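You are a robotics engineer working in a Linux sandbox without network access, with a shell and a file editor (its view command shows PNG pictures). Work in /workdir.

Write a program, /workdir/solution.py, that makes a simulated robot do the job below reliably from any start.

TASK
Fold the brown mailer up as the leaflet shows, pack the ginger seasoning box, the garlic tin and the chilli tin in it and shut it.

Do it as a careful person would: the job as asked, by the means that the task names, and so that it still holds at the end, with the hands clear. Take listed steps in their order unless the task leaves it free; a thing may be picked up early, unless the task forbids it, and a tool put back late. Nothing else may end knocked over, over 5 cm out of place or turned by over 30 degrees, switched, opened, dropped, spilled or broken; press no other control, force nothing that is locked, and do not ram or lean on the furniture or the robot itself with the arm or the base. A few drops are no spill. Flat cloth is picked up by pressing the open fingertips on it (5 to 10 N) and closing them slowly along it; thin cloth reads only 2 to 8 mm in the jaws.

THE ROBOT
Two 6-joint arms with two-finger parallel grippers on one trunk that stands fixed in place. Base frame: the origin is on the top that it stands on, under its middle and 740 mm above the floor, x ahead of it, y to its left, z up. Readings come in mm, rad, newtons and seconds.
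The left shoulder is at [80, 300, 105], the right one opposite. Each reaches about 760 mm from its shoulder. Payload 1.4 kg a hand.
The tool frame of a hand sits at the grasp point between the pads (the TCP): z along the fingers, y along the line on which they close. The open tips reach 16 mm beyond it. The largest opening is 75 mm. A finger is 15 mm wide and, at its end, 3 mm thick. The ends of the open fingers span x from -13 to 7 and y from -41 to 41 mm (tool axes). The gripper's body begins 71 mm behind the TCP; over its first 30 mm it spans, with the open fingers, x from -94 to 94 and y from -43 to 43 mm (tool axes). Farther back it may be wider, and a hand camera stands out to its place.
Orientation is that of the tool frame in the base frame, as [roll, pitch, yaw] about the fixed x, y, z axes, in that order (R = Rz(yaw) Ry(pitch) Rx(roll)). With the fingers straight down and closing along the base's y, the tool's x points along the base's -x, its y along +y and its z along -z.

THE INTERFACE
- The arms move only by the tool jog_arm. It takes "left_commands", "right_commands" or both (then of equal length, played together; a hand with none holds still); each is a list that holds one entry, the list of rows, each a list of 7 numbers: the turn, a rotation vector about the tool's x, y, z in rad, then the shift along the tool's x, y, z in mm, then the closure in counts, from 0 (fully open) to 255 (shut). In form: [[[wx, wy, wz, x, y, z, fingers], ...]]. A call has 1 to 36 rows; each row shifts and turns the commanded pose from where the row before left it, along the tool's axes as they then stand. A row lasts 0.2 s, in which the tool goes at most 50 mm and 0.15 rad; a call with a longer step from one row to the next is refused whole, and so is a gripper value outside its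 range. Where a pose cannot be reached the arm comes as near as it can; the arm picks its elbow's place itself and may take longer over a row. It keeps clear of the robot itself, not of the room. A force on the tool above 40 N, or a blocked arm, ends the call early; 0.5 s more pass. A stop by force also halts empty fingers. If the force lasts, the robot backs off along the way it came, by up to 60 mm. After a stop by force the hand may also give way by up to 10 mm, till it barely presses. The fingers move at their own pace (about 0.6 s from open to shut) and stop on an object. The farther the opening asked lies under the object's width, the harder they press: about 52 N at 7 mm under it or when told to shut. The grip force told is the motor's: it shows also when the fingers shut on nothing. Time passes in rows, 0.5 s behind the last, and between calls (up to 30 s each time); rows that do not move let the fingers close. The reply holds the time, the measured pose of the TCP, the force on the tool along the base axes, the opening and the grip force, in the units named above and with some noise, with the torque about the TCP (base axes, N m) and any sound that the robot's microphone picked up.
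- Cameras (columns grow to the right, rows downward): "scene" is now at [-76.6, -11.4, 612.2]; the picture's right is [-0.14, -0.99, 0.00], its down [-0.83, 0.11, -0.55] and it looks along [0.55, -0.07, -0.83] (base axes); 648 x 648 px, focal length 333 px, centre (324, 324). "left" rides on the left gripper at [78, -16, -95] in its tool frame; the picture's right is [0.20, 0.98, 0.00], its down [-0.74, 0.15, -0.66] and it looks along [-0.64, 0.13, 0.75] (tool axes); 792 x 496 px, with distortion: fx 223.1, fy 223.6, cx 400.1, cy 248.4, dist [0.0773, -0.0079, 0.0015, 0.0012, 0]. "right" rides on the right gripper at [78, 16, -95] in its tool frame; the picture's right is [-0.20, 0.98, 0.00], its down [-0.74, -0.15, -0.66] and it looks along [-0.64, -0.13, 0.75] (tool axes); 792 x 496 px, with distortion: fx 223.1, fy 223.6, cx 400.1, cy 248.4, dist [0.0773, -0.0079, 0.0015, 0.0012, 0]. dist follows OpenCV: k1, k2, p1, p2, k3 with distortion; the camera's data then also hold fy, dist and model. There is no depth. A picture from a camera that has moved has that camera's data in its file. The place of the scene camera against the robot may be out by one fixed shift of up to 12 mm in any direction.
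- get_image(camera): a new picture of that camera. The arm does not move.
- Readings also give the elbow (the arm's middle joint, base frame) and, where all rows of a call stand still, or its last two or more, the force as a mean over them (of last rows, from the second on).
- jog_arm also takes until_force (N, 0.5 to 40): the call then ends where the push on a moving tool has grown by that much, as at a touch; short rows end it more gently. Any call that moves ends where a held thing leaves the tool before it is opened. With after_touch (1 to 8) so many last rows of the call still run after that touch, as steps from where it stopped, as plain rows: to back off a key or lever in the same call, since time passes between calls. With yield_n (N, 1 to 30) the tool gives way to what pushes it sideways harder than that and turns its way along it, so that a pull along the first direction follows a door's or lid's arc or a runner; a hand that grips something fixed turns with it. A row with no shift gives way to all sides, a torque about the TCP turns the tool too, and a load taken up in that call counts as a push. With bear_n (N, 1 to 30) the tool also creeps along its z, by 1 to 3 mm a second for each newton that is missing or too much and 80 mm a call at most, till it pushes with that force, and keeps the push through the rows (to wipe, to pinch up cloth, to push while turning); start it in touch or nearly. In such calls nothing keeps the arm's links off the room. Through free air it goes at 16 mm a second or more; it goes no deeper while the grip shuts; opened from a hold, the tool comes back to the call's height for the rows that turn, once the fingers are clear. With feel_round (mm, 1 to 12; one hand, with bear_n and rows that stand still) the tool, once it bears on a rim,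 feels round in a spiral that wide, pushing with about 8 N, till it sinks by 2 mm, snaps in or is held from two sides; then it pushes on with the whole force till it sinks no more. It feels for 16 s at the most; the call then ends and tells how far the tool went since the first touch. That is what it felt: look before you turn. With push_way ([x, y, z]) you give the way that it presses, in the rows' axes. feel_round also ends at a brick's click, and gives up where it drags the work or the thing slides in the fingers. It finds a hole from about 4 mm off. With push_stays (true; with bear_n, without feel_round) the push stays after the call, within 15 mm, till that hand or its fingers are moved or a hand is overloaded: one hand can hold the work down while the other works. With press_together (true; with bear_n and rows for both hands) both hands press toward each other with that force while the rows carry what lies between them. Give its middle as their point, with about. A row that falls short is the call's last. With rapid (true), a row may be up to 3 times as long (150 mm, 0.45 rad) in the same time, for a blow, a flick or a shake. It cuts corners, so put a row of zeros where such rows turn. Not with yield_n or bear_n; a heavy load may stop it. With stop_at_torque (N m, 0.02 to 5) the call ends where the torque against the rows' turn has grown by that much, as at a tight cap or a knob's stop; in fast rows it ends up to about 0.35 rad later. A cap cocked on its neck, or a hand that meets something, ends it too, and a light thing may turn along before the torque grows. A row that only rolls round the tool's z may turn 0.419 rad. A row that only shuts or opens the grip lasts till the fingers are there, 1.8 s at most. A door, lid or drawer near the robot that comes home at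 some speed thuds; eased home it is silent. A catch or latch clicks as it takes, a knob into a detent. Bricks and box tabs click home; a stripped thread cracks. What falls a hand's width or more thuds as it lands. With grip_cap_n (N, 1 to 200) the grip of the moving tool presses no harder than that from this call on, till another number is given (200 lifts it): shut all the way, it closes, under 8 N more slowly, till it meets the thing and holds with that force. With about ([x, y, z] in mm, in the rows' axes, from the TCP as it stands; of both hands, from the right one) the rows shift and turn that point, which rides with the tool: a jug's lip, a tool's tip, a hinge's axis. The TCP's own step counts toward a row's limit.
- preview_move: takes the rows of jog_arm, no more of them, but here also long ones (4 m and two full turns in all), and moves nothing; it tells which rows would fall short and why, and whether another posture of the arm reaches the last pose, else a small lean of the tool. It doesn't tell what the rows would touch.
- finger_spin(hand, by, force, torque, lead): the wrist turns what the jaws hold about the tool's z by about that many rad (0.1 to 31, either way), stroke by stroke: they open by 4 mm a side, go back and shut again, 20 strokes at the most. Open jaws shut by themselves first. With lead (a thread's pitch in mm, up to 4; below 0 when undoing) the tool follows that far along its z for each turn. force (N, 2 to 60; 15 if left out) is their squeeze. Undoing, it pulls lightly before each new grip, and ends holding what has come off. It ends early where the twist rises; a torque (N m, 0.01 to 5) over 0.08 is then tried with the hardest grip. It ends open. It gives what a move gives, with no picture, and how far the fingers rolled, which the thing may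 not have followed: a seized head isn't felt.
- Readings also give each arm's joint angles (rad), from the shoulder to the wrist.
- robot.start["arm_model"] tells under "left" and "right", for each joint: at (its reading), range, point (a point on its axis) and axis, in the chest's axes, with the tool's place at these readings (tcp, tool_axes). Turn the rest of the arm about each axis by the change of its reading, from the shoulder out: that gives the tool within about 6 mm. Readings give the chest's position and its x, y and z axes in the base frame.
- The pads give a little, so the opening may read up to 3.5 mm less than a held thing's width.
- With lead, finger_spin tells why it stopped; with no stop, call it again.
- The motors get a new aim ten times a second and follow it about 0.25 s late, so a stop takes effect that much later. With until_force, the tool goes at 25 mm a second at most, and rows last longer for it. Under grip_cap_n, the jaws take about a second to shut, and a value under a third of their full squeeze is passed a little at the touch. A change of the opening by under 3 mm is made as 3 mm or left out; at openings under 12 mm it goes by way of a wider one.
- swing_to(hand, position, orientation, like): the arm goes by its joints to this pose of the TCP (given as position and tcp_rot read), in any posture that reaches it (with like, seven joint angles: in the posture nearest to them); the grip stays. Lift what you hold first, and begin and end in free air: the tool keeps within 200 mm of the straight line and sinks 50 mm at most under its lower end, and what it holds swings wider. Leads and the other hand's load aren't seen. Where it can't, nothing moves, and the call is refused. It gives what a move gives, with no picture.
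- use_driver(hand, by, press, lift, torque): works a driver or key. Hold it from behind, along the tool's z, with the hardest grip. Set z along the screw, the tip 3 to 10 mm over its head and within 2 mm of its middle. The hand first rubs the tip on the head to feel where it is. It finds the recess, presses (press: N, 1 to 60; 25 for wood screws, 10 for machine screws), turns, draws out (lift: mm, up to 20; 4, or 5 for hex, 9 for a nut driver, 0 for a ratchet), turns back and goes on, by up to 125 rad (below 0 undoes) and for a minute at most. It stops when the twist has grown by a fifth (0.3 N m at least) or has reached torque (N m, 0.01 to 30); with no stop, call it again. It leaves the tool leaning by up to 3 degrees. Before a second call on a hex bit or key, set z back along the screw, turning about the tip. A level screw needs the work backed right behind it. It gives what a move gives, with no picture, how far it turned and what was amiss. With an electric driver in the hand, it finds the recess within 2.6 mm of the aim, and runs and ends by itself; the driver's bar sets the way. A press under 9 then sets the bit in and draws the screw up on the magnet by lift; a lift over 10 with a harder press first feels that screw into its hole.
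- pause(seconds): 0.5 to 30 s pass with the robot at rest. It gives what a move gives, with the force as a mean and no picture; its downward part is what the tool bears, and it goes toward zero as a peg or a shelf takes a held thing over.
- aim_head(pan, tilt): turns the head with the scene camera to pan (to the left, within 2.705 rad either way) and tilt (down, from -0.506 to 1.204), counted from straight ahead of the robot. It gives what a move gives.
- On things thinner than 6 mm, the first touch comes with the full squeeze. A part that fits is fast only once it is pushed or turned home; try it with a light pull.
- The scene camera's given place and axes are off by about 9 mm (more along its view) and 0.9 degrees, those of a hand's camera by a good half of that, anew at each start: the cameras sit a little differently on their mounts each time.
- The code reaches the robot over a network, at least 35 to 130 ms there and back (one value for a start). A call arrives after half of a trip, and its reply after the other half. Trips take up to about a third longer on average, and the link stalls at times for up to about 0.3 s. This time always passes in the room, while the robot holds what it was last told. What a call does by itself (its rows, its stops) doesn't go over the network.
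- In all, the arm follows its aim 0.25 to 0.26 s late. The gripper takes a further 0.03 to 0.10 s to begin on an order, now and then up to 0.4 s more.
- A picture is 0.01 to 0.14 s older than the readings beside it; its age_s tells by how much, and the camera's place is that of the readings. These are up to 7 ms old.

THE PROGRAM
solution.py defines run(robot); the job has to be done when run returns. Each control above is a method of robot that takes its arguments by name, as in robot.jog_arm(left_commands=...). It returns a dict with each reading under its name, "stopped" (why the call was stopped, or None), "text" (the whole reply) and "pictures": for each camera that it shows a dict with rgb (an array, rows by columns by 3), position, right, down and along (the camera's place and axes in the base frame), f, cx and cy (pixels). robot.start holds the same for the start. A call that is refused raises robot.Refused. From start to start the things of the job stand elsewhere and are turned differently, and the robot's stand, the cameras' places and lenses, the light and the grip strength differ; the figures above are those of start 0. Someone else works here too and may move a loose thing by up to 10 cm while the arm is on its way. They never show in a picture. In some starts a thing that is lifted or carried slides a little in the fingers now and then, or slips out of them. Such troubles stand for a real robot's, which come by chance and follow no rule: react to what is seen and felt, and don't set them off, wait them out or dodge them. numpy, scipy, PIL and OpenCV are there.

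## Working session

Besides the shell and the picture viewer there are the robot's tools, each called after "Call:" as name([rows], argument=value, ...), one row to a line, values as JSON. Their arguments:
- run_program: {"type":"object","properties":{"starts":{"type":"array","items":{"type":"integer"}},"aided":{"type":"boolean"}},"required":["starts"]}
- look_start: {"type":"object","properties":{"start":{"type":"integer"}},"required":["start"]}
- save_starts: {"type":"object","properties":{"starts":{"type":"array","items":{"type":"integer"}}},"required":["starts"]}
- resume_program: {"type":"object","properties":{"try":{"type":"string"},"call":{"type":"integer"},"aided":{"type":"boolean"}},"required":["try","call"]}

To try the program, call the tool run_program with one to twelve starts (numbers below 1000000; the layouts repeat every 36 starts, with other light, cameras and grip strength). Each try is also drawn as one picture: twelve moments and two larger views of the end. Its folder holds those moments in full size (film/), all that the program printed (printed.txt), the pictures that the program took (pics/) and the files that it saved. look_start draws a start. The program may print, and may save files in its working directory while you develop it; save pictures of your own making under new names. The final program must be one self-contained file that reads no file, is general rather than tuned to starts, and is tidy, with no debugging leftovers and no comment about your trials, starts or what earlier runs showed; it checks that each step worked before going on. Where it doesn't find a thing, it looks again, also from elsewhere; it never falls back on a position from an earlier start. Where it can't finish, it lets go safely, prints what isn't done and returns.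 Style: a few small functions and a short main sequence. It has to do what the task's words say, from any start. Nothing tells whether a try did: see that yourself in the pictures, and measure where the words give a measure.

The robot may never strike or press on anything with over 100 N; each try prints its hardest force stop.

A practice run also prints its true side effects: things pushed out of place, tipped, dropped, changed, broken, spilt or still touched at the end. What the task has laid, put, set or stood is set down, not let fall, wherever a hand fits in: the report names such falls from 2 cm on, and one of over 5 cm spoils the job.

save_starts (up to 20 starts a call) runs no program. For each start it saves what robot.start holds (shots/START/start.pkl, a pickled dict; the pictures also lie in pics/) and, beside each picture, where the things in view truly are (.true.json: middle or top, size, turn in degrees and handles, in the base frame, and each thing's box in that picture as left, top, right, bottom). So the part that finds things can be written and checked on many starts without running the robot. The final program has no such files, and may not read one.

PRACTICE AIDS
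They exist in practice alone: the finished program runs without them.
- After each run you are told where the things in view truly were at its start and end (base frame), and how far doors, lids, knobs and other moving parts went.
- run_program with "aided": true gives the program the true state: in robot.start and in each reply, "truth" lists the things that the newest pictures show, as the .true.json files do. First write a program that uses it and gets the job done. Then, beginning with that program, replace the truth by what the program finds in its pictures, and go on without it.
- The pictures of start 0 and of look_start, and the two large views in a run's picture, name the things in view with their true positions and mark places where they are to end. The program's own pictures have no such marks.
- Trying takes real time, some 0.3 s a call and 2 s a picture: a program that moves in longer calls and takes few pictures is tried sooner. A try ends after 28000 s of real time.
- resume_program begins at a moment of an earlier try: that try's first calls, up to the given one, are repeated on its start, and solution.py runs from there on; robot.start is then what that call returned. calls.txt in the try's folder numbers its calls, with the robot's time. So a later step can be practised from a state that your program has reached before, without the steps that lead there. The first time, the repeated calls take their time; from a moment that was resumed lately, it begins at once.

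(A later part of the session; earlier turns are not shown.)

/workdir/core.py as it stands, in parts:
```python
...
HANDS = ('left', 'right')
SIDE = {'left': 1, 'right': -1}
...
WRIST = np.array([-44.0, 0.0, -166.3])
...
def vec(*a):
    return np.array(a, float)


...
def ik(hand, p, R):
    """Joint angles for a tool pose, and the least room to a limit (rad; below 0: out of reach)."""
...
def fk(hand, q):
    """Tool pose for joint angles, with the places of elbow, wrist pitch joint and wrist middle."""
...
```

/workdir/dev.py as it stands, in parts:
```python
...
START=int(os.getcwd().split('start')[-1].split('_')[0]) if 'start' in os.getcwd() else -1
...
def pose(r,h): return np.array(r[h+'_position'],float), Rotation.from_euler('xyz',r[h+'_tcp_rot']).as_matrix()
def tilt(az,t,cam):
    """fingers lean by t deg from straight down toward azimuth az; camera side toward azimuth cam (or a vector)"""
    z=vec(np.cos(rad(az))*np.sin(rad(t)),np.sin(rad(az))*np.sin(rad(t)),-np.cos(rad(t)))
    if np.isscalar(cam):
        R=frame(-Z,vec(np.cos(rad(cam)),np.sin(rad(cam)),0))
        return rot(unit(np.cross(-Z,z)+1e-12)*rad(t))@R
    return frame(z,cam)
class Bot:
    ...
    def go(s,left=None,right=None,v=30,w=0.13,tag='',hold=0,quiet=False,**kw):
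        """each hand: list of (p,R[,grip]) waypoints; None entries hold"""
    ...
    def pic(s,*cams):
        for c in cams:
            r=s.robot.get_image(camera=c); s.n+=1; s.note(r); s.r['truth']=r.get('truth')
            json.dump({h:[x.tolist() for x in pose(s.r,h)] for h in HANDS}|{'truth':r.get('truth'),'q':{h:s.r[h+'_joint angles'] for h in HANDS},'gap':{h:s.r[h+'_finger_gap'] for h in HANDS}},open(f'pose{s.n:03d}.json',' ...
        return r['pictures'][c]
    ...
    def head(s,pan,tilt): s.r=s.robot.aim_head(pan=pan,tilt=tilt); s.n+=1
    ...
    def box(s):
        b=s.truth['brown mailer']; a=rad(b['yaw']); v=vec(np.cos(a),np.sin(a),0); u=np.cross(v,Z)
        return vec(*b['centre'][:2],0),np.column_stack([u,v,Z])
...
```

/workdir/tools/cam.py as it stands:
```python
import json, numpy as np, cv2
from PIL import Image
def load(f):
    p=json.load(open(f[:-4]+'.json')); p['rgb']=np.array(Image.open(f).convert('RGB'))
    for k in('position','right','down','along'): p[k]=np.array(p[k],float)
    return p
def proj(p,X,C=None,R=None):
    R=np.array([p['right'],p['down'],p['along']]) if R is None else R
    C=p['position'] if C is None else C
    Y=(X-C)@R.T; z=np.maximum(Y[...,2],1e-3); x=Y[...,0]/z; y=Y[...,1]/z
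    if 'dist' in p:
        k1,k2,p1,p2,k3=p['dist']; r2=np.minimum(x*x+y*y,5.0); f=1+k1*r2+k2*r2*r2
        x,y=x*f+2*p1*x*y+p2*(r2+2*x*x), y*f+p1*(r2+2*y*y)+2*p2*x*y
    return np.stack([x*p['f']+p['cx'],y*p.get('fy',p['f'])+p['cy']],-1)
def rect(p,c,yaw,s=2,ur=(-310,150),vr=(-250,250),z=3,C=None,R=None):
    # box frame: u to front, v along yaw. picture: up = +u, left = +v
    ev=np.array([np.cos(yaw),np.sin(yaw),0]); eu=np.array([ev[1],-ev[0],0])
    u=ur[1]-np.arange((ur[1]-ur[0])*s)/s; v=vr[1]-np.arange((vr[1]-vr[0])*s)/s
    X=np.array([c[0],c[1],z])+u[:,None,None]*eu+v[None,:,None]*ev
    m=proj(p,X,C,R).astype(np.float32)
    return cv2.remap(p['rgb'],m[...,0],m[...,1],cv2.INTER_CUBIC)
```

Call:
run_program(starts=[21,57], aided=true)

```text
start 21: the program ran to its end; ended at 103 s after 39 calls; force stops 6, the hardest at 42 N; side effects: none; picture: runs/012_start21/film.png
truly, at the start (base frame, mm): brown mailer middle [212.0, 38.0, 2.0], turned 127.0 degrees; ginger seasoning box middle [291.0, 302.0, 17.0], turned 28.0 degrees; brown mailer inside top [209.0, 35.0, 3.0], turned 127.0 degrees; garlic tin middle [249.0, 382.0, 17.0], turned 28.0 degrees; chilli tin middle [207.0, 462.0, 17.0], turned 28.0 degrees; white prep board middle [249.0, 382.0, 4.0], turned 28.0 degrees; brown mailer left inner wall middle [332.0, -122.0, 2.0], turned to 0.0 degrees (shut 90.0, open 0.0); brown mailer right front ear middle [209.0, 186.0, 2.0], turned to -0.0 degrees (shut 90.0, open 0.0); brown mailer left wall top middle [311.0, -94.0, 2.0], turned to 0.0 degrees (shut 90.0, open 0.0); brown mailer front wall middle [282.0, 90.0, 2.0], turned to 0.0 degrees (shut 90.0, open 0.0); brown mailer left outer wall middle [290.0, -66.0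, 2.0], turned to -0.0 degrees (shut 90.0, open 0.0); brown mailer left back ear middle [215.0, -110.0, 2.0], turned to 0.0 degrees (shut 90.0, open 0.0); brown mailer left front ear middle [354.0, -6.0, 2.0], turned to -0.0 degrees (shut 90.0, open 0.0); brown mailer left lid wing middle [139.0, -156.0, 2.0], turned to 0.0 degrees (shut 90.0, open 0.0); brown mailer right outer wall middle [134.0, 141.0, 2.0], turned to -0.0 degrees (shut 90.0, open 0.0); brown mailer right wall top middle [113.0, 169.0, 2.0], turned to 0.0 degrees (shut 90.0, open 0.0)
truly, at the end (base frame, mm): brown mailer middle [217.0, 49.0, 2.0], turned 127.0 degrees; ginger seasoning box middle [291.0, 302.0, 17.0], turned 28.0 degrees; brown mailer inside top [214.0, 47.0, 3.0], turned 127.0 degrees; garlic tin middle [249.0, 382.0, 17.0], turned 28.0 degrees; brown mailer front wall middle [287.0, 101.0, 9.0], turned to 13.7 degrees (shut 90.0, open 0.0); brown mailer right front ear middle [214.0, 197.0, 9.0], turned to 0.1 degrees (shut 90.0, open 0.0); brown mailer right outer wall middle [139.0, 153.0, 2.0], turned to 0.0 degrees (shut 90.0, open 0.0); brown mailer right wall top middle [119.0, 181.0, 2.0], turned to 0.0 degrees (shut 90.0, open 0.0); brown mailer left front ear middle [358.0, 5.0, 9.0], turned to 0.3 degrees (shut 90.0, open 0.0); brown mailer right inner wall middle [98.0, 209.0, 2.0], turned to -0.0 degrees (shut 90.0, open 0.0); brown mailer back wall middle [147.0, -4.0, 2.0], turned to -0.0 degrees (shut 90.0, open 0.0); brown mailer right back ear middle [76.0, 93.0, 2.0], turned to 0.0 degrees (shut 90.0, open 0.0); brown mailer left outer wall middle [295.0, -55.0, 2.0], turned to 0.1 degrees (shut 90.0, open 0.0); brown mailer left inner wall middle [337.0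, -110.0, 2.0], turned to -0.1 degrees (shut 90.0, open 0.0); brown mailer left wall top middle [316.0, -83.0, 2.0], turned to -0.1 degrees (shut 90.0, open 0.0); white prep board middle [249.0, 382.0, 4.0], turned 28.0 degrees
truly, parts that move: brown mailer left inner wall turns from 90 (shut) to 0 (open) degrees: 0 at the start, -0.1 to 0 on the way, -0.1 at the end; brown mailer right front ear turns from 90 (shut) to 0 (open) degrees: -0 at the start, -0 to 0.1 on the way, 0.1 at the end; brown mailer left wall top turns from 90 (shut) to 0 (open) degrees: 0 at the start, -0.1 to 0 on the way, -0.1 at the end; brown mailer front wall turns from 90 (shut) to 0 (open) degrees: 0 at the start, 0 to 20.7 on the way, 13.7 at the end; brown mailer left outer wall turns from 90 (shut) to 0 (open) degrees: -0 at the start, -0 to 0.2 on the way, 0.1 at the end; brown mailer left back ear turns from 90 (shut) to 0 (open) degrees: 0 at the start, 0 to 0.1 on the way, 0.1 at the end; brown mailer left front ear turns from 90 (shut) to 0 (open) degrees: -0 at the start, -0 to 0.3 on the way, 0.3 at the end; brown mailer left lid wing turns from 90 (shut) to 0 (open) degrees: 0 at the start, 0 to 0 on the way, 0 at the end
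#5 shut L(248,129,16) e(-9,1,7) F(2,-1,27) g68 | box(212,38,2) 127 t0 
   TEXT ['stopped in row 7 (left hand): the force on the tool passed its limit at 40 N (the readings are from after the ']
#6 t50 L(241,120,39) e(0,0,0) F(2,-2,3) g58 | box(221,48,2) 126 t0 
#8 up L(254,126,87) e(-3,-2,-8) F(-2,0,-1) g75 | box(218,46,2) 127 t0 
#11 shut L(253,135,14) e(-10,-1,4) F(4,-2,33) g73 | box(219,46,2) 127 t0 
   TEXT ['stopped in row 5 (left hand): the force on the tool passed its limit at 42 N (the readings are from after the ']
#12 t40 L(250,129,30) e(0,0,0) F(0,-3,17) g71 | box(219,46,2) 127 t0 FW=4
#14 up L(264,137,89) e(1,1,-6) F(-2,-1,-1) g75 | box(218,46,2) 127 t0 FW=4
   TEXT ['stopped in row 1 (left hand): the force on the tool passed its limit at 40 N (the readings are from after the ']
#17 shut L(255,138,18) e(0,0,0) F(3,-3,16) g70 | box(219,47,2) 126 t0 FW=4
#19 up L(262,138,88) e(0,2,-7) F(0,0,-2) g75 | box(218,47,2) 126 t0 FW=4
#22 shut L(253,140,14) e(-12,4,5) F(5,0,31) g66 | box(218,47,2) 126 t0 FW=4
   TEXT ['stopped in row 3 (left hand): the force on the tool passed its limit at 41 N (the readings are from after the ']
#23 t15 L(253,136,26) e(0,0,0) F(2,-1,15) g65 | box(218,47,2) 126 t0 FW=18
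#25 up L(263,138,89) e(-1,2,-6) F(0,0,-1) g75 | box(218,47,2) 127 t0 FW=5
#28 shut L(252,141,14) e(-11,4,5) F(3,-1,29) g68 | box(218,47,2) 126 t0 FW=5
   TEXT ['stopped in row 4 (left hand): the force on the tool passed its limit at 41 N (the readings are from after the ']
#29 t30 L(250,136,27) e(0,0,0) F(2,-4,18) g68 | box(218,47,2) 126 t0 FW=21
#31 up L(262,139,90) e(-1,2,-5) F(-1,-1,-1) g75 | box(218,47,2) 127 t0 FW=5
   TEXT ['stopped in row 1 (left hand): the force on the tool passed its limit at 40 N (the readings are from after the ']
#34 shut L(255,139,18) e(0,0,0) F(3,-3,16) g72 | box(218,47,2) 126 t0 FW=6
#35 t45 L(237,129,39) e(1,4,0) F(0,2,4) g53 | box(220,52,2) 127 t0 FW=14
#37 up L(262,139,91) e(-1,1,-4) F(-2,2,-1) g75 | box(217,49,2) 127 t0 FW=14
#39 wait | box(217,49,2) 127 t0 FW=14

start 57: the program ran to its end; ended at 100 s after 33 calls; force stops 0; side effects: none; picture: runs/012_start57/film.png
truly, at the start (base frame, mm): brown mailer middle [212.0, 38.0, 2.0], turned 127.0 degrees; ginger seasoning box middle [291.0, 302.0, 17.0], turned 28.0 degrees; brown mailer inside top [209.0, 35.0, 3.0], turned 127.0 degrees; garlic tin middle [249.0, 382.0, 17.0], turned 28.0 degrees; chilli tin middle [207.0, 462.0, 17.0], turned 28.0 degrees; white prep board middle [249.0, 382.0, 4.0], turned 28.0 degrees; brown mailer left inner wall middle [332.0, -122.0, 2.0], turned to 0.0 degrees (shut 90.0, open 0.0); brown mailer right front ear middle [209.0, 186.0, 2.0], turned to -0.0 degrees (shut 90.0, open 0.0); brown mailer left wall top middle [311.0, -94.0, 2.0], turned to 0.0 degrees (shut 90.0, open 0.0); brown mailer front wall middle [282.0, 90.0, 2.0], turned to 0.0 degrees (shut 90.0, open 0.0); brown mailer left outer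 wall middle [290.0, -66.0, 2.0], turned to -0.0 degrees (shut 90.0, open 0.0); brown mailer left back ear middle [215.0, -110.0, 2.0], turned to 0.0 degrees (shut 90.0, open 0.0); brown mailer left front ear middle [354.0, -6.0, 2.0], turned to -0.0 degrees (shut 90.0, open 0.0); brown mailer left lid wing middle [139.0, -156.0, 2.0], turned to 0.0 degrees (shut 90.0, open 0.0); brown mailer right outer wall middle [134.0, 141.0, 2.0], turned to -0.0 degrees (shut 90.0, open 0.0); brown mailer right wall top middle [113.0, 169.0, 2.0], turned to 0.0 degrees (shut 90.0, open 0.0)
truly, at the end (base frame, mm): brown mailer middle [230.0, 24.0, 2.0], turned 127.0 degrees; ginger seasoning box middle [291.0, 302.0, 17.0], turned 28.0 degrees; brown mailer inside top [226.0, 21.0, 3.0], turned 127.0 degrees; garlic tin middle [249.0, 382.0, 17.0], turned 28.0 degrees; chilli tin middle [207.0, 462.0, 17.0], turned 28.0 degrees; brown mailer left inner wall middle [349.0, -136.0, 2.0], turned to 0.6 degrees (shut 90.0, open 0.0); brown mailer left wall top middle [328.0, -109.0, 2.0], turned to 0.4 degrees (shut 90.0, open 0.0); brown mailer left outer wall middle [307.0, -81.0, 2.0], turned to -0.0 degrees (shut 90.0, open 0.0); brown mailer left front ear middle [371.0, -21.0, 2.0], turned to 0.0 degrees (shut 90.0, open 0.0); brown mailer left back ear middle [232.0, -124.0, 2.0], turned to 0.0 degrees (shut 90.0, open 0.0); white prep board middle [249.0, 382.0, 4.0], turned 28.0 degrees; brown mailer left lid wing middle [156.0, -169.0, 2.0], turned to 0.0 degrees (shut 90.0, open 0.0); brown mailer front wall middle [300.0, 76.0, 2.0], turned to 0.0 degrees (shut 90.0, open 0.0); brown mailer back wall middle [159.0, -29.0, 2.0], turned to -0.0 degrees (shut 90.0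, open 0.0); brown mailer right front ear middle [227.0, 171.0, 2.0], turned to 0.0 degrees (shut 90.0, open 0.0); brown mailer lid middle [90.0, -81.0, 2.0], turned to 0.0 degrees (shut 90.0, open 0.0)
truly, parts that move: brown mailer left inner wall turns from 90 (shut) to 0 (open) degrees: 0 at the start, 0 to 0.8 on the way, 0.6 at the end; brown mailer right front ear turns from 90 (shut) to 0 (open) degrees: -0 at the start, -0 to -0 on the way, 0 at the end; brown mailer left wall top turns from 90 (shut) to 0 (open) degrees: 0 at the start, 0 to 1.4 on the way, 0.4 at the end; brown mailer front wall turns from 90 (shut) to 0 (open) degrees: 0 at the start, 0 to 0 on the way, 0 at the end; brown mailer left outer wall turns from 90 (shut) to 0 (open) degrees: -0 at the start, -0.1 to -0 on the way, -0 at the end; brown mailer left back ear turns from 90 (shut) to 0 (open) degrees: 0 at the start, 0 to 0 on the way, 0 at the end; brown mailer left front ear turns from 90 (shut) to 0 (open) degrees: -0 at the start, -0 to -0 on the way, 0 at the end; brown mailer left lid wing turns from 90 (shut) to 0 (open) degrees: 0 at the start, 0 to 0 on the way, 0 at the end
#5 shut R(327,-121,18) e(-6,1,9) F(1,0,21) g68 | box(212,38,2) 127 t0 LWT=1
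#6 t50 R(316,-105,36) e(-2,-2,7) F(-3,0,6) g52 | box(219,31,2) 127 t0 LWT=1
#8 up R(334,-122,93) e(1,0,-2) F(0,0,-1) g75 | box(218,33,2) 127 t0 LWT=1
#11 shut R(333,-126,18) e(-6,2,9) F(3,1,22) g67 | box(218,33,2) 127 t0 LWT=1
#12 t40 R(325,-114,33) e(-3,-1,6) F(-2,2,10) g51 | box(223,27,2) 126 t0 LWT=1
#14 up R(339,-127,93) e(0,1,-2) F(0,0,-1) g75 | box(223,30,2) 127 t0 LWT=1
#17 shut R(337,-129,18) e(-7,1,9) F(3,2,21) g66 | box(223,30,2) 127 t0 LWT=1
#19 up R(344,-129,93) e(0,2,-2) F(1,-1,-1) g75 | box(223,30,2) 127 t0 LWT=1
#22 shut R(337,-129,18) e(-7,2,9) F(3,0,22) g67 | box(223,30,2) 127 t0 LWT=1
#23 t20 R(332,-122,26) e(-7,3,6) F(-3,4,16) g51 | box(225,28,2) 127 t0 LWT=1
#25 up R(344,-131,93) e(0,0,-2) F(0,0,-1) g75 | box(226,27,2) 127 t0 LWT=1
#28 shut R(340,-132,18) e(-7,2,9) F(3,0,22) g66 | box(226,27,2) 127 t0 LWT=1
#29 t45 R(333,-119,31) e(-1,-2,4) F(-2,0,5) g43 | box(232,21,2) 126 t0 
#31 up R(348,-134,93) e(1,-1,-2) F(0,0,-1) g75 | box(230,24,2) 127 t0 
#33 wait | box(230,24,2) 127 t0
```

```bash
cd /workdir
cat > solution.py <<'E'
import sys; sys.path.insert(0,'/workdir')
from dev import *
import pickle
def jmove(b,h,p,R,g=None):
    q0=ik(h,*b.cmd[h])[0]; q1=ik(h,p,R)[0]
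    n=int(np.ceil(abs(q1-q0).max()/0.1))+1
    W=[]
    for s in np.linspace(0,1,n+1)[1:]:
        x,r,_=fk(h,q0+(q1-q0)*s); x[2]=max(x[2],70); W.append((x,r) if g is None else (x,r,g))
    b.go(**{h:W},v=49,w=0.149,hold=2,quiet=True)
def run(robot):
    b=Bot(robot); b.head(0.0,1.1); b.pic('scene'); c,B=b.box(); rng=np.random.default_rng(START); D=[]
    def snap(h):
        r=robot.pause(seconds=0.5); P=robot.get_image(camera=h)['pictures'][h]
        D.append(dict(hand=h,pic=P,q=r[h+'_joint angles'],pose=pose(r,h),gap=r[h+'_finger_gap'],F=r[h+'_wrist_force'],cmd=b.cmd[h]))
    for h in HANDS:
        o=HANDS[h=='left']; jmove(b,o,vec(330,300*SIDE[o],300),tilt(0,45,180))
        k=0
        while k<26:
            p=c+vec(rng.uniform(-90,120),rng.uniform(-160,160),rng.uniform(70,190))
            az=np.degrees(np.arctan2(p[1]-300*SIDE[h],p[0]-60))
            R=tilt(rng.uniform(0,360),rng.uniform(0,50),az+180+rng.uniform(-110,110))
            q,m=ik(h,p,R); C=p+R@vec(78,0,-95); d=R@vec(-.64,0,.75); w=p+R@WRIST
            if m<0.12 or d[2]>-0.45 or min(np.hypot(*x[:2]) for x in(p,C,w))<150 or np.hypot(w[0]-60,w[1]-300*SIDE[h])<170 or w[1]*SIDE[h]<-60: continue
            if np.linalg.norm(C-d*C[2]/d[2]-c)>110: continue
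            jmove(b,h,p,R,255 if k%4==3 else 0); snap(h); k+=1
        jmove(b,h,vec(330,300*SIDE[h],300),tilt(0,45,180))
    pickle.dump(dict(D=D,truth=b.truth),open('cal.pkl','wb'))
E
for s in 21 23 0; do python3 tools/dry.py $s 2>&1| grep -E '!!|dry|Error'; done
```

```text
dry time 205
dry time 240
dry time 232
```

Call:
run_program(starts=[21,23,59,0], aided=true)

```text
start 21: the program ran to its end; ended at 264 s after 162 calls; force stops 0; side effects: none; picture: runs/013_start21/film.png
truly, at the start (base frame, mm): brown mailer middle [212.0, 38.0, 2.0], turned 127.0 degrees; ginger seasoning box middle [291.0, 302.0, 17.0], turned 28.0 degrees; brown mailer inside top [209.0, 35.0, 3.0], turned 127.0 degrees; garlic tin middle [249.0, 382.0, 17.0], turned 28.0 degrees; chilli tin middle [207.0, 462.0, 17.0], turned 28.0 degrees; white prep board middle [249.0, 382.0, 4.0], turned 28.0 degrees; brown mailer left inner wall middle [332.0, -122.0, 2.0], turned to 0.0 degrees (shut 90.0, open 0.0); brown mailer right front ear middle [209.0, 186.0, 2.0], turned to -0.0 degrees (shut 90.0, open 0.0); brown mailer left wall top middle [311.0, -94.0, 2.0], turned to 0.0 degrees (shut 90.0, open 0.0); brown mailer front wall middle [282.0, 90.0, 2.0], turned to 0.0 degrees (shut 90.0, open 0.0); brown mailer left outer wall middle [290.0, -66.0, 2.0], turned to -0.0 degrees (shut 90.0, open 0.0); brown mailer left back ear middle [215.0, -110.0, 2.0], turned to 0.0 degrees (shut 90.0, open 0.0); brown mailer left front ear middle [354.0, -6.0, 2.0], turned to -0.0 degrees (shut 90.0, open 0.0); brown mailer left lid wing middle [139.0, -156.0, 2.0], turned to 0.0 degrees (shut 90.0, open 0.0); brown mailer right outer wall middle [134.0,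 141.0, 2.0], turned to -0.0 degrees (shut 90.0, open 0.0); brown mailer right wall top middle [113.0, 169.0, 2.0], turned to 0.0 degrees (shut 90.0, open 0.0)
truly, at the end (base frame, mm): brown mailer middle [212.0, 38.0, 2.0], turned 127.0 degrees; ginger seasoning box middle [291.0, 302.0, 17.0], turned 28.0 degrees; brown mailer inside top [209.0, 35.0, 3.0], turned 127.0 degrees; garlic tin middle [249.0, 382.0, 17.0], turned 28.0 degrees; chilli tin middle [207.0, 462.0, 17.0], turned 28.0 degrees; white prep board middle [249.0, 382.0, 4.0], turned 28.0 degrees; brown mailer right front ear middle [209.0, 186.0, 2.0], turned to -0.0 degrees (shut 90.0, open 0.0); brown mailer left inner wall middle [332.0, -122.0, 2.0], turned to 0.0 degrees (shut 90.0, open 0.0); brown mailer left wall top middle [311.0, -94.0, 2.0], turned to 0.0 degrees (shut 90.0, open 0.0); brown mailer front wall middle [282.0, 90.0, 2.0], turned to 0.0 degrees (shut 90.0, open 0.0); brown mailer left back ear middle [215.0, -110.0, 2.0], turned to 0.0 degrees (shut 90.0, open 0.0); brown mailer left lid wing middle [139.0, -156.0, 2.0], turned to 0.0 degrees (shut 90.0, open 0.0); brown mailer left outer wall middle [290.0, -66.0, 2.0], turned to -0.0 degrees (shut 90.0, open 0.0); brown mailer right outer wall middle [134.0, 141.0, 2.0], turned to -0.0 degrees (shut 90.0, open 0.0); brown mailer right wall top middle [113.0, 169.0, 2.0], turned to 0.0 degrees (shut 90.0, open 0.0); brown mailer right inner wall middle [93.0, 197.0, 2.0], turned to 0.0 degrees (shut 90.0, open 0.0)
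truly, parts that move: brown mailer left inner wall turns from 90 (shut) to 0 (open) degrees: 0 at the start, 0 to 0 on the way, 0 at the end; brown mailer right front ear turns from 90 (shut) to 0 (open) degrees: -0 at the start, -0 to -0 on the way, -0 at the end; brown mailer left wall top turns from 90 (shut) to 0 (open) degrees: 0 at the start, 0 to 0 on the way, 0 at the end; brown mailer front wall turns from 90 (shut) to 0 (open) degrees: 0 at the start, 0 to 0 on the way, 0 at the end; brown mailer left outer wall turns from 90 (shut) to 0 (open) degrees: -0 at the start, -0 to -0 on the way, -0 at the end; brown mailer left back ear turns from 90 (shut) to 0 (open) degrees: 0 at the start, 0 to 0 on the way, 0 at the end; brown mailer left front ear turns from 90 (shut) to 0 (open) degrees: -0 at the start, -0 to -0 on the way, -0 at the end; brown mailer left lid wing turns from 90 (shut) to 0 (open) degrees: 0 at the start, 0 to 0 on the way, 0 at the end

start 23: the program ran to its end; ended at 303 s after 162 calls; force stops 0; side effects: none; picture: runs/013_start23/film.png
truly, at the start (base frame, mm): brown mailer middle [229.0, 201.0, 2.0], turned 77.0 degrees; ginger seasoning box middle [222.0, 558.0, 17.0], turned 84.0 degrees; brown mailer inside top [225.0, 202.0, 3.0], turned 77.0 degrees; garlic tin middle [133.0, 567.0, 17.0], turned 84.0 degrees; chilli tin middle [43.0, 577.0, 17.0], turned 84.0 degrees; brown mailer right front ear middle [340.0, 298.0, 2.0], turned to -0.0 degrees (shut 90.0, open 0.0); brown mailer front wall middle [314.0, 181.0, 2.0], turned to -0.0 degrees (shut 90.0, open 0.0); brown mailer right outer wall middle [258.0, 327.0, 2.0], turned to -0.0 degrees (shut 90.0, open 0.0); brown mailer right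 wall top middle [266.0, 361.0, 2.0], turned to 0.0 degrees (shut 90.0, open 0.0); brown mailer right inner wall middle [273.0, 395.0, 2.0], turned to 0.0 degrees (shut 90.0, open 0.0); brown mailer right back ear middle [171.0, 337.0, 2.0], turned to 0.0 degrees (shut 90.0, open 0.0); brown mailer left front ear middle [286.0, 64.0, 2.0], turned to -0.0 degrees (shut 90.0, open 0.0); brown mailer back wall middle [143.0, 220.0, 2.0], turned to -0.0 degrees (shut 90.0, open 0.0); brown mailer left outer wall middle [200.0, 74.0, 2.0], turned to -0.0 degrees (shut 90.0, open 0.0); brown mailer right lid wing middle [83.0, 347.0, 2.0], turned to 0.0 degrees (shut 90.0, open 0.0); brown mailer left wall top middle [192.0, 40.0, 2.0], turned to 0.0 degrees (shut 90.0, open 0.0)
truly, at the end (base frame, mm): brown mailer middle [229.0, 201.0, 2.0], turned 77.0 degrees; ginger seasoning box middle [222.0, 558.0, 17.0], turned 84.0 degrees; brown mailer inside top [225.0, 202.0, 3.0], turned 77.0 degrees; garlic tin middle [133.0, 567.0, 17.0], turned 84.0 degrees; brown mailer right front ear middle [340.0, 298.0, 2.0], turned to -0.0 degrees (shut 90.0, open 0.0); brown mailer right outer wall middle [258.0, 327.0, 2.0], turned to -0.0 degrees (shut 90.0, open 0.0); brown mailer right wall top middle [266.0, 361.0, 2.0], turned to 0.0 degrees (shut 90.0, open 0.0); brown mailer right inner wall middle [273.0, 395.0, 2.0], turned to 0.0 degrees (shut 90.0, open 0.0); brown mailer front wall middle [314.0, 181.0, 2.0], turned to -0.0 degrees (shut 90.0, open 0.0); brown mailer right back ear middle [171.0, 337.0, 2.0], turned to 0.0 degrees (shut 90.0, open 0.0); brown mailer back wall middle [143.0, 220.0, 2.0], turned to -0.0 degrees (shut 90.0, open 0.0); brown mailer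 left front ear middle [286.0, 64.0, 2.0], turned to -0.0 degrees (shut 90.0, open 0.0); brown mailer right lid wing middle [83.0, 347.0, 2.0], turned to 0.0 degrees (shut 90.0, open 0.0); brown mailer left outer wall middle [200.0, 74.0, 2.0], turned to -0.0 degrees (shut 90.0, open 0.0); brown mailer lid middle [59.0, 240.0, 2.0], turned to -0.0 degrees (shut 90.0, open 0.0); brown mailer left back ear middle [117.0, 103.0, 2.0], turned to 0.0 degrees (shut 90.0, open 0.0)
truly, parts that move: brown mailer right front ear turns from 90 (shut) to 0 (open) degrees: -0 at the start, -0 to -0 on the way, -0 at the end; brown mailer front wall turns from 90 (shut) to 0 (open) degrees: -0 at the start, -0 to -0 on the way, -0 at the end; brown mailer right outer wall turns from 90 (shut) to 0 (open) degrees: -0 at the start, -0 to -0 on the way, -0 at the end; brown mailer right wall top turns from 90 (shut) to 0 (open) degrees: 0 at the start, 0 to 0 on the way, 0 at the end; brown mailer right inner wall turns from 90 (shut) to 0 (open) degrees: 0 at the start, 0 to 0 on the way, 0 at the end; brown mailer right back ear turns from 90 (shut) to 0 (open) degrees: 0 at the start, 0 to 0 on the way, 0 at the end; brown mailer left front ear turns from 90 (shut) to 0 (open) degrees: -0 at the start, -0 to -0 on the way, -0 at the end; brown mailer back wall turns from 90 (shut) to 0 (open) degrees: -0 at the start, -0 to -0 on the way, -0 at the end

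start 59: the program ran to its end; ended at 294 s after 163 calls; force stops 0; side effects: none; picture: runs/013_start59/film.png
truly, at the start (base frame, mm): brown mailer middle [229.0, 201.0, 2.0], turned 77.0 degrees; ginger seasoning box middle [222.0, 558.0, 17.0], turned 84.0 degrees; brown mailer inside top [225.0, 202.0, 3.0], turned 77.0 degrees; garlic tin middle [133.0, 567.0, 17.0], turned 84.0 degrees; chilli tin middle [43.0, 577.0, 17.0], turned 84.0 degrees; brown mailer right front ear middle [340.0, 298.0, 2.0], turned to -0.0 degrees (shut 90.0, open 0.0); brown mailer front wall middle [314.0, 181.0, 2.0], turned to -0.0 degrees (shut 90.0, open 0.0); brown mailer right outer wall middle [258.0, 327.0, 2.0], turned to -0.0 degrees (shut 90.0, open 0.0); brown mailer right wall top middle [266.0, 361.0, 2.0], turned to 0.0 degrees (shut 90.0, open 0.0); brown mailer right inner wall middle [273.0, 395.0, 2.0], turned to 0.0 degrees (shut 90.0, open 0.0); brown mailer right back ear middle [171.0, 337.0, 2.0], turned to 0.0 degrees (shut 90.0, open 0.0); brown mailer left front ear middle [286.0, 64.0, 2.0], turned to -0.0 degrees (shut 90.0, open 0.0); brown mailer back wall middle [143.0, 220.0, 2.0], turned to -0.0 degrees (shut 90.0, open 0.0); brown mailer left outer wall middle [200.0, 74.0, 2.0], turned to -0.0 degrees (shut 90.0, open 0.0); brown mailer right lid wing middle [83.0, 347.0, 2.0], turned to 0.0 degrees (shut 90.0, open 0.0); brown mailer left wall top middle [192.0, 40.0, 2.0], turned to 0.0 degrees (shut 90.0, open 0.0)
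truly, at the end (base frame, mm): brown mailer middle [229.0, 201.0, 2.0], turned 77.0 degrees; ginger seasoning box middle [222.0, 558.0, 17.0], turned 84.0 degrees; brown mailer inside top [225.0, 202.0, 3.0], turned 77.0 degrees; garlic tin middle [133.0, 567.0, 17.0], turned 84.0 degrees; brown mailer right front ear middle [340.0, 298.0, 2.0], turned to -0.0 degrees (shut 90.0, open 0.0); brown mailer right outer wall middle [258.0, 327.0, 2.0], turned to -0.0 degrees (shut 90.0, open 0.0); brown mailer right wall top middle [266.0, 361.0, 2.0], turned to 0.0 degrees (shut 90.0, open 0.0); brown mailer right inner wall middle [273.0, 395.0, 2.0], turned to 0.0 degrees (shut 90.0, open 0.0); brown mailer front wall middle [314.0, 181.0, 2.0], turned to -0.0 degrees (shut 90.0, open 0.0); brown mailer right back ear middle [171.0, 337.0, 2.0], turned to 0.0 degrees (shut 90.0, open 0.0); brown mailer back wall middle [143.0, 220.0, 2.0], turned to -0.0 degrees (shut 90.0, open 0.0); brown mailer left front ear middle [286.0, 64.0, 2.0], turned to -0.0 degrees (shut 90.0, open 0.0); brown mailer right lid wing middle [83.0, 347.0, 2.0], turned to 0.0 degrees (shut 90.0, open 0.0); brown mailer left outer wall middle [200.0, 74.0, 2.0], turned to -0.0 degrees (shut 90.0, open 0.0); brown mailer lid middle [59.0, 240.0, 2.0], turned to -0.0 degrees (shut 90.0, open 0.0); brown mailer left back ear middle [117.0, 103.0, 2.0], turned to 0.0 degrees (shut 90.0, open 0.0)
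truly, parts that move: brown mailer right front ear turns from 90 (shut) to 0 (open) degrees: -0 at the start, -0 to -0 on the way, -0 at the end; brown mailer front wall turns from 90 (shut) to 0 (open) degrees: -0 at the start, -0 to -0 on the way, -0 at the end; brown mailer right outer wall turns from 90 (shut) to 0 (open) degrees: -0 at the start, -0 to -0 on the way, -0 at the end; brown mailer right wall top turns from 90 (shut) to 0 (open) degrees: 0 at the start, 0 to 0 on the way, 0 at the end; brown mailer right inner wall turns from 90 (shut) to 0 (open) degrees: 0 at the start, 0 to 0 on the way, 0 at the end; brown mailer right back ear turns from 90 (shut) to 0 (open) degrees: 0 at the start, 0 to 0 on the way, 0 at the end; brown mailer left front ear turns from 90 (shut) to 0 (open) degrees: -0 at the start, -0 to -0 on the way, -0 at the end; brown mailer back wall turns from 90 (shut) to 0 (open) degrees: -0 at the start, -0 to -0 on the way, -0 at the end

start 0: the program ran to its end; ended at 299 s after 163 calls; force stops 0; side effects: none; picture: runs/013_start0/film.png
truly, at the start (base frame, mm): brown mailer middle [301.0, -265.0, 2.0], turned 104.0 degrees; ginger seasoning box middle [303.0, 116.0, 17.0], turned 104.0 degrees; brown mailer inside top [298.0, -266.0, 3.0], turned 104.0 degrees; garlic tin middle [216.0, 94.0, 17.0], turned 104.0 degrees; chilli tin middle [128.0, 72.0, 17.0], turned 104.0 degrees; brown mailer front wall middle [387.0, -243.0, 2.0], turned to 0.0 degrees (shut 90.0, open 0.0); brown mailer left front ear middle [415.0, -360.0, 2.0], turned to -0.0 degrees (shut 90.0, open 0.0); brown mailer left outer wall middle [333.0, -391.0, 2.0], turned to -0.0 degrees (shut 90.0, open 0.0); brown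 mailer left wall top middle [342.0, -425.0, 2.0], turned to 0.0 degrees (shut 90.0, open 0.0); brown mailer left inner wall middle [350.0, -458.0, 2.0], turned to 0.0 degrees (shut 90.0, open 0.0); brown mailer right front ear middle [356.0, -127.0, 2.0], turned to -0.0 degrees (shut 90.0, open 0.0); brown mailer back wall middle [216.0, -286.0, 2.0], turned to -0.0 degrees (shut 90.0, open 0.0); brown mailer left back ear middle [247.0, -402.0, 2.0], turned to 0.0 degrees (shut 90.0, open 0.0); brown mailer right outer wall middle [270.0, -139.0, 2.0], turned to -0.0 degrees (shut 90.0, open 0.0); brown mailer right wall top middle [261.0, -105.0, 2.0], turned to 0.0 degrees (shut 90.0, open 0.0); brown mailer right back ear middle [188.0, -169.0, 2.0], turned to 0.0 degrees (shut 90.0, open 0.0)
truly, at the end (base frame, mm): brown mailer middle [301.0, -265.0, 2.0], turned 104.0 degrees; ginger seasoning box middle [303.0, 116.0, 17.0], turned 104.0 degrees; brown mailer inside top [298.0, -266.0, 3.0], turned 104.0 degrees; garlic tin middle [216.0, 94.0, 17.0], turned 104.0 degrees; chilli tin middle [128.0, 72.0, 17.0], turned 104.0 degrees; brown mailer front wall middle [387.0, -243.0, 2.0], turned to 0.0 degrees (shut 90.0, open 0.0); brown mailer left outer wall middle [333.0, -391.0, 2.0], turned to -0.0 degrees (shut 90.0, open 0.0); brown mailer left front ear middle [415.0, -360.0, 2.0], turned to -0.0 degrees (shut 90.0, open 0.0); brown mailer back wall middle [216.0, -286.0, 2.0], turned to -0.0 degrees (shut 90.0, open 0.0); brown mailer left wall top middle [342.0, -425.0, 2.0], turned to 0.0 degrees (shut 90.0, open 0.0); brown mailer left back ear middle [247.0, -402.0, 2.0], turned to 0.0 degrees (shut 90.0, open 0.0); brown mailer left inner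 wall middle [350.0, -458.0, 2.0], turned to 0.0 degrees (shut 90.0, open 0.0); brown mailer right outer wall middle [270.0, -139.0, 2.0], turned to -0.0 degrees (shut 90.0, open 0.0); brown mailer right front ear middle [356.0, -127.0, 2.0], turned to -0.0 degrees (shut 90.0, open 0.0); brown mailer right back ear middle [188.0, -169.0, 2.0], turned to 0.0 degrees (shut 90.0, open 0.0); brown mailer lid middle [132.0, -307.0, 2.0], turned to -0.0 degrees (shut 90.0, open 0.0)
truly, parts that move: brown mailer front wall turns from 90 (shut) to 0 (open) degrees: 0 at the start, 0 to 0 on the way, 0 at the end; brown mailer left front ear turns from 90 (shut) to 0 (open) degrees: -0 at the start, -0 to -0 on the way, -0 at the end; brown mailer left outer wall turns from 90 (shut) to 0 (open) degrees: -0 at the start, -0 to -0 on the way, -0 at the end; brown mailer left wall top turns from 90 (shut) to 0 (open) degrees: 0 at the start, 0 to 0 on the way, 0 at the end; brown mailer left inner wall turns from 90 (shut) to 0 (open) degrees: 0 at the start, 0 to 0 on the way, 0 at the end; brown mailer right front ear turns from 90 (shut) to 0 (open) degrees: -0 at the start, -0 to -0 on the way, -0 at the end; brown mailer back wall turns from 90 (shut) to 0 (open) degrees: -0 at the start, -0 to -0 on the way, -0 at the end; brown mailer left back ear turns from 90 (shut) to 0 (open) degrees: 0 at the start, 0 to 0 on the way, 0 at the end
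```

```bash
cd /workdir; python3 - <<'E'
import sys,pickle; sys.path[:0]=['tools','.']
from cam import *; from core import *
ims=[]
for s,idx in((21,(1,30)),(0,(31,40)),(23,(5,12))):
    d=pickle.load(open(f'runs/013_start{s}/cal.pkl','rb')); b=d['truth']['brown mailer']
    for i in idx:
        p=d['D'][i]['pic']; p={k:(np.array(v,float) if k in('position','right','down','along') else v) for k,v in p.items()}
        ims.append(rect(p,b['centre'],np.radians(b['yaw']),s=1))
print({k:v for k,v in p.items() if k!='rgb'})
Image.fromarray(np.vstack([np.hstack(ims[:3]),np.hstack(ims[3:])])).save('out/a.png')
E
```

```text
{'position': array([142.1, 180.6, 157.4]), 'right': array([0.3566, 0.6633, 0.658 ]), 'down': array([ 0.6258, -0.6926,  0.3589]), 'along': array([ 0.6937,  0.2838, -0.6619]), 'f': 223.1, 'cx': 400.1, 'cy': 248.4, 'fy': 223.6, 'dist': array([ 0.0773, -0.0079,  0.0015,  0.0012,  0.    ]), 'model': 'radial', 'age_s': 0.032}
```

View /workdir/out/a.png

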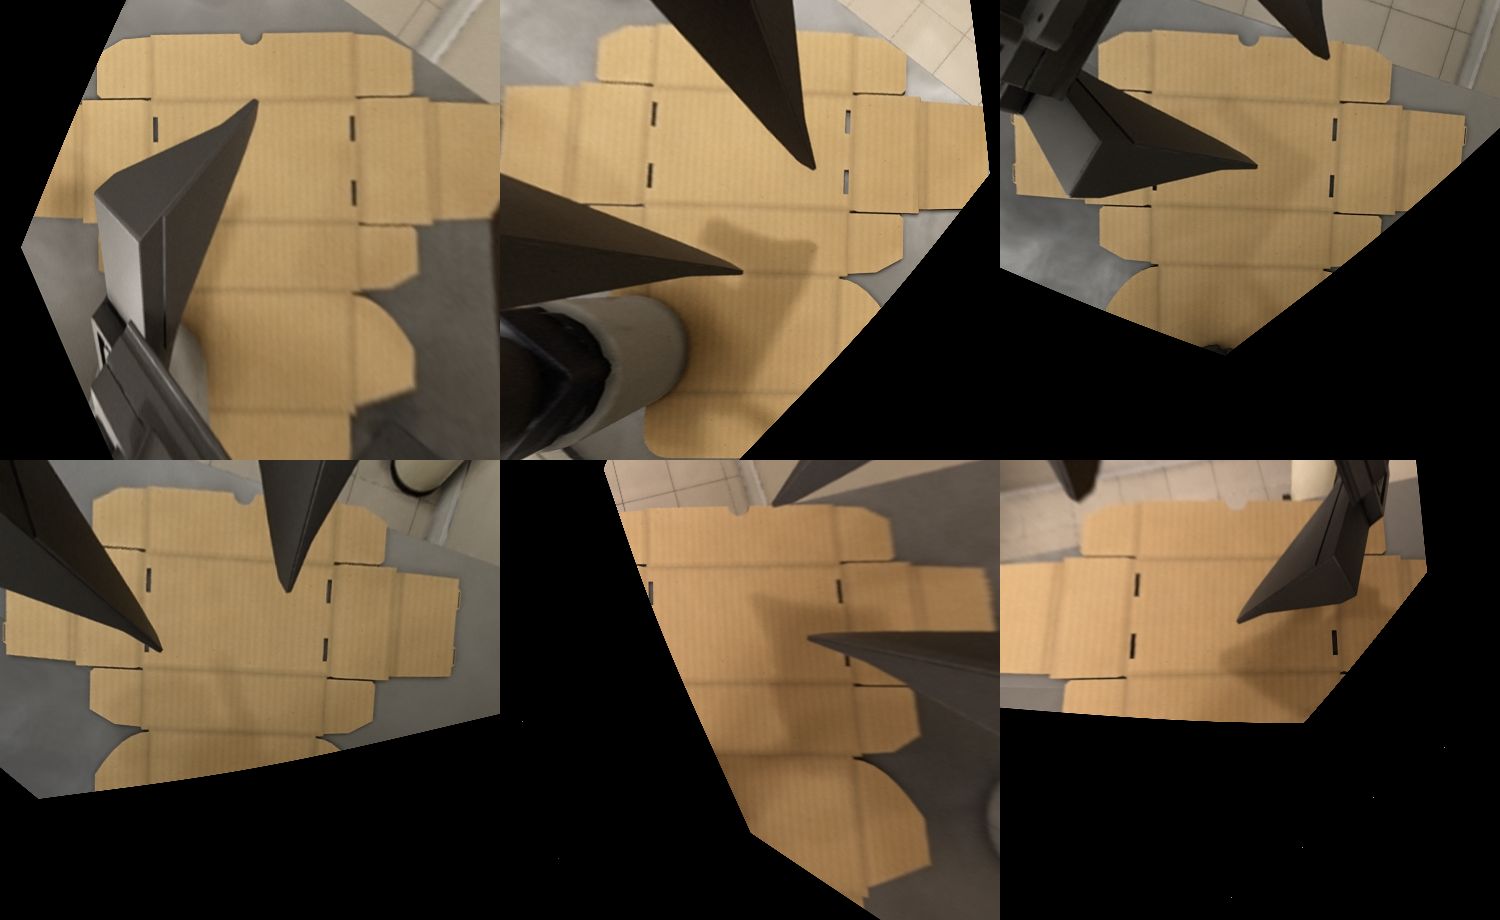

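```bash
cd /workdir; mkdir -p cal; cat > cal/flat.py <<'E'
import sys,pickle; sys.path[:0]=['/workdir/tools','/workdir']
from cam import *; from core import *
from scipy.optimize import least_squares
from scipy.ndimage import map_coordinates
def data(s):
    d=pickle.load(open(f'/workdir/runs/013_start{s}/cal.pkl','rb'))
    for x in d['D']:
        x['pic']={k:(np.array(v,float) if k in('position','right','down','along') else v) for k,v in x['pic'].items()}
    b=d['truth']['brown mailer']; a=rad(b['yaw']); v=vec(np.cos(a),np.sin(a),0)
    return d['D'],vec(*b['centre'][:2],0),np.column_stack([np.cross(v,Z),v,Z])
def chroma(rgb):
    f=cv2.GaussianBlur(rgb.astype(np.float32),(0,0),0.7); return (f[...,0]-f[...,2])
def handmask(D,h,shut):
    L=np.array([chroma(x['pic']['rgb']) for x in D if x['hand']==h and (x['gap']<30)==shut])
    G=np.array([x['pic']['rgb'].mean(2) for x in D if x['hand']==h and (x['gap']<30)==shut])
    m=((L.max(0)<32)&(np.median(G,0)<100)&(np.percentile(G,80,0)<125)).astype(np.uint8)
    m=cv2.morphologyEx(m,cv2.MORPH_OPEN,np.ones((3,3))); n,l=cv2.connectedComponents(m); m=(l==l[480,400]).astype(np.uint8)
    return cv2.dilate(m,np.ones((7,7)))
def samples(loops,step=4):
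    P=[];T=[];N=[]
    for L in loops:
        L=np.array(L,float)
        for a,b in zip(L,np.roll(L,-1,0)):
            l=np.linalg.norm(b-a)
            if l<3.5: continue
            t=(b-a)/l; n=max(1,int((l-3)/step))
            for s in (np.arange(n)+.5)/n*(l-3)+1.5: P.append([*(a+t*s),3]);T.append([*t,0]);N.append([t[1],-t[0],0])
    return map(np.array,(P,T,N))
def fit(p,mask,C,R,P,T,N,ranges=(25,25,15,15,8,4,2.5,2.5)):
    img=chroma(p['rgb'])
    for rg in ranges:
        Q=P.copy(); Q[((C-P)*N).sum(1)>0,2]=0
        m=proj(p,Q,C,R); t=proj(p,Q+T*.5,C,R)-m; t/=np.linalg.norm(t,axis=1)[:,None]+1e-9
        n=np.c_[t[:,1],-t[:,0]]; n*=np.sign(((proj(p,Q+N*.5,C,R)-m)*n).sum(1))[:,None]
        s=np.arange(-rg-1,rg+1.01,.5); xy=m[:,None]+s[None,:,None]*n[:,None]
        ok=((Q-C)@R[2]>20)&(m[:,0]>3)&(m[:,0]<788)&(m[:,1]>3)&(m[:,1]<492)
        v=map_coordinates(img,[xy[...,1],xy[...,0]],order=1,mode='nearest'); bad=map_coordinates(mask,[xy[...,1],xy[...,0]],order=0,mode='nearest')
        g=(v[:,:-4]-v[:,4:])*(1-bad[:,2:-2]); w=np.exp(-.5*(s[2:-2]/rg/.8)**2); k=(g*w).argmax(1); i=np.arange(len(k))
        k=np.clip(k,1,g.shape[1]-2); a,b,c=g[i,k-1],g[i,k],g[i,k+1]
        d=s[2:-2][k]+.5*np.clip(.5*(a-c)/(a-2*b+c-1e-6),-1,1); ok&=(b>12)&(bad[:,len(s)//2]==0)
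        e=m+d[:,None]*n
        f=lambda x:np.r_[((proj(p,Q[ok],C+x[:3],R@rot(x[3:]/200))-e[ok])*n[ok]).sum(1),x/20]
        r=least_squares(f,np.zeros(6),loss='cauchy',f_scale=max(rg/6,.5)); C=C+r.x[:3]; R=R@rot(r.x[3:]/200)
    res=r.fun[:-6]; return C,R,(abs(res)<1).sum(),len(res),np.median(abs(res)),(Q[ok],n[ok],e[ok],np.where(ok)[0])
def mirror(h): return h+[(u,-v) for u,v in h[::-1]]
def rectb(p,C,R,s=3,mask=None):
    u=150-np.arange(450*s)/s; v=250-np.arange(500*s)/s
    Xs=np.stack(np.broadcast_arrays(u[:,None],v[None],3.),-1); m=proj(p,Xs,C,R).astype(np.float32)
    im=cv2.remap(p['rgb'],m[...,0],m[...,1],cv2.INTER_CUBIC); w=cv2.remap((1-mask).astype(np.float32),m[...,0],m[...,1],cv2.INTER_NEAREST)
    d=Xs-C; r2=(d*d).sum(-1); w*=(d@R[2]>30)*(C[2]**2/r2)**4*(150/C[2])**2
    return im,w
E
cat > cal/step1.py <<'E'
from flat import *
half=[(119.5,10),(119.5,97),(116,97),(116,130),(103,152),(60,152),(59,162),(59,167),(54,167),(54,229),(-54,229),(-54,167),(-59,167),(-60,152),(-103,152),(-116,130),(-116,97),(-122,97),(-135,120),(-160,138),(-180,143),(-215,143),(-226,92),(-270,88),(-284,72)]
slot=lambda u,v:[(u-12,v-2),(u-12,v+2),(u+12,v+2),(u+12,v-2)]
loops=[mirror(half)]+[slot(u,v) for u in(-30,30) for v in(-93,93)]
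P,T,N=samples(loops); out={}
acc=0;W=0
for s in(21,23,59,0):
    D,c,B=data(s); M={(h,k):handmask(D,h,k) for h in HANDS for k in(False,True)}; o=''
    for i,x in enumerate(D):
        p=x['pic']; m=M[x['hand'],x['gap']<30]
        C,R,k,n,med,_=fit(p,m,(p['position']-c)@B,np.array([p['right'],p['down'],p['along']])@B,P,T,N)
        out[s,i]=(C,R); o+=f' {k}/{n}'
        if k>0.55*n and k>90:
            im,w=rectb(p,C,R,mask=m); acc=acc+im*w[...,None]; W=W+w
    print(s,o)
pickle.dump(out,open('poses1.pkl','wb'))
Image.fromarray((acc/(W[...,None]+1e-9)).astype(np.uint8)).save('/workdir/out/a.png')
E
cd cal; time python3 step1.py
```

```text
21  169/269 155/265 113/167 140/206 127/193 138/257 138/218 167/241 192/317 113/195 160/245 145/217 153/248 124/201 145/232 167/259 137/188 120/196 158/211 130/201 114/194 134/230 145/223 141/229 133/207 165/259 106/148 115/169 157/270 120/159 126/207 126/209 143/193 133/196 115/198 157/258 111/174 131/230 121/199 110/178 106/183 134/190 118/199 157/248 163/257 145/201 148/240 108/201 173/292 144/198 139/208 141/252
23  93/137 150/198 114/165 138/221 106/164 117/178 129/198 116/200 138/192 142/185 128/221 111/187 117/181 140/186 111/170 134/193 121/157 121/181 150/210 97/150 98/135 147/220 148/199 151/206 107/174 118/171 208/281 120/197 192/245 110/157 131/198 156/203 128/175 168/232 117/201 146/234 164/203 128/195 85/117 157/243 193/250 163/225 147/220 70/84 136/182 157/199 145/177 161/207 141/195 155/212 127/206 119/210
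59  122/177 106/218 130/171 149/217 115/186 87/177 108/167 139/232 130/229 107/144 109/171 149/222 113/153 114/167 119/204 107/147 143/204 92/130 117/209 119/209 118/200 113/155 122/168 112/182 119/175 132/192 162/206 203/302 126/204 168/217 85/118 171/221 138/264 195/272 210/327 173/308 144/201 157/235 180/281 123/200 114/193 91/146 49/85 211/311 209/270 154/276 145/201 159/240 205/275 185/269 117/176 150/250
0  151/207 189/272 167/242 0/0 116/190 132/222 157/238 0/0 176/249 138/211 132/221 0/0 129/203 152/238 209/296 0/0 129/175 206/259 181/239 0/0 170/219 164/252 168/327 0/0 185/275 169/268 121/161 130/227 115/195 108/176 139/220 116/151 104/190 112/177 85/132 152/248 159/224 83/160 150/231 145/229 132/211 163/246 132/208 132/198 129/196 114/193 117/209 91/128 157/234 131/186 137/204 111/204
numpy/_core/fromnumeric.py:3860: RuntimeWarning: Mean of empty slice.
  return _methods._mean(a, axis=axis, dtype=dtype,
numpy/_core/_methods.py:144: RuntimeWarning: invalid value encountered in scalar divide
  ret = ret.dtype.type(ret / rcount)

real	1m41.139s
user	1m32.372s
sys	0m14.331s
```

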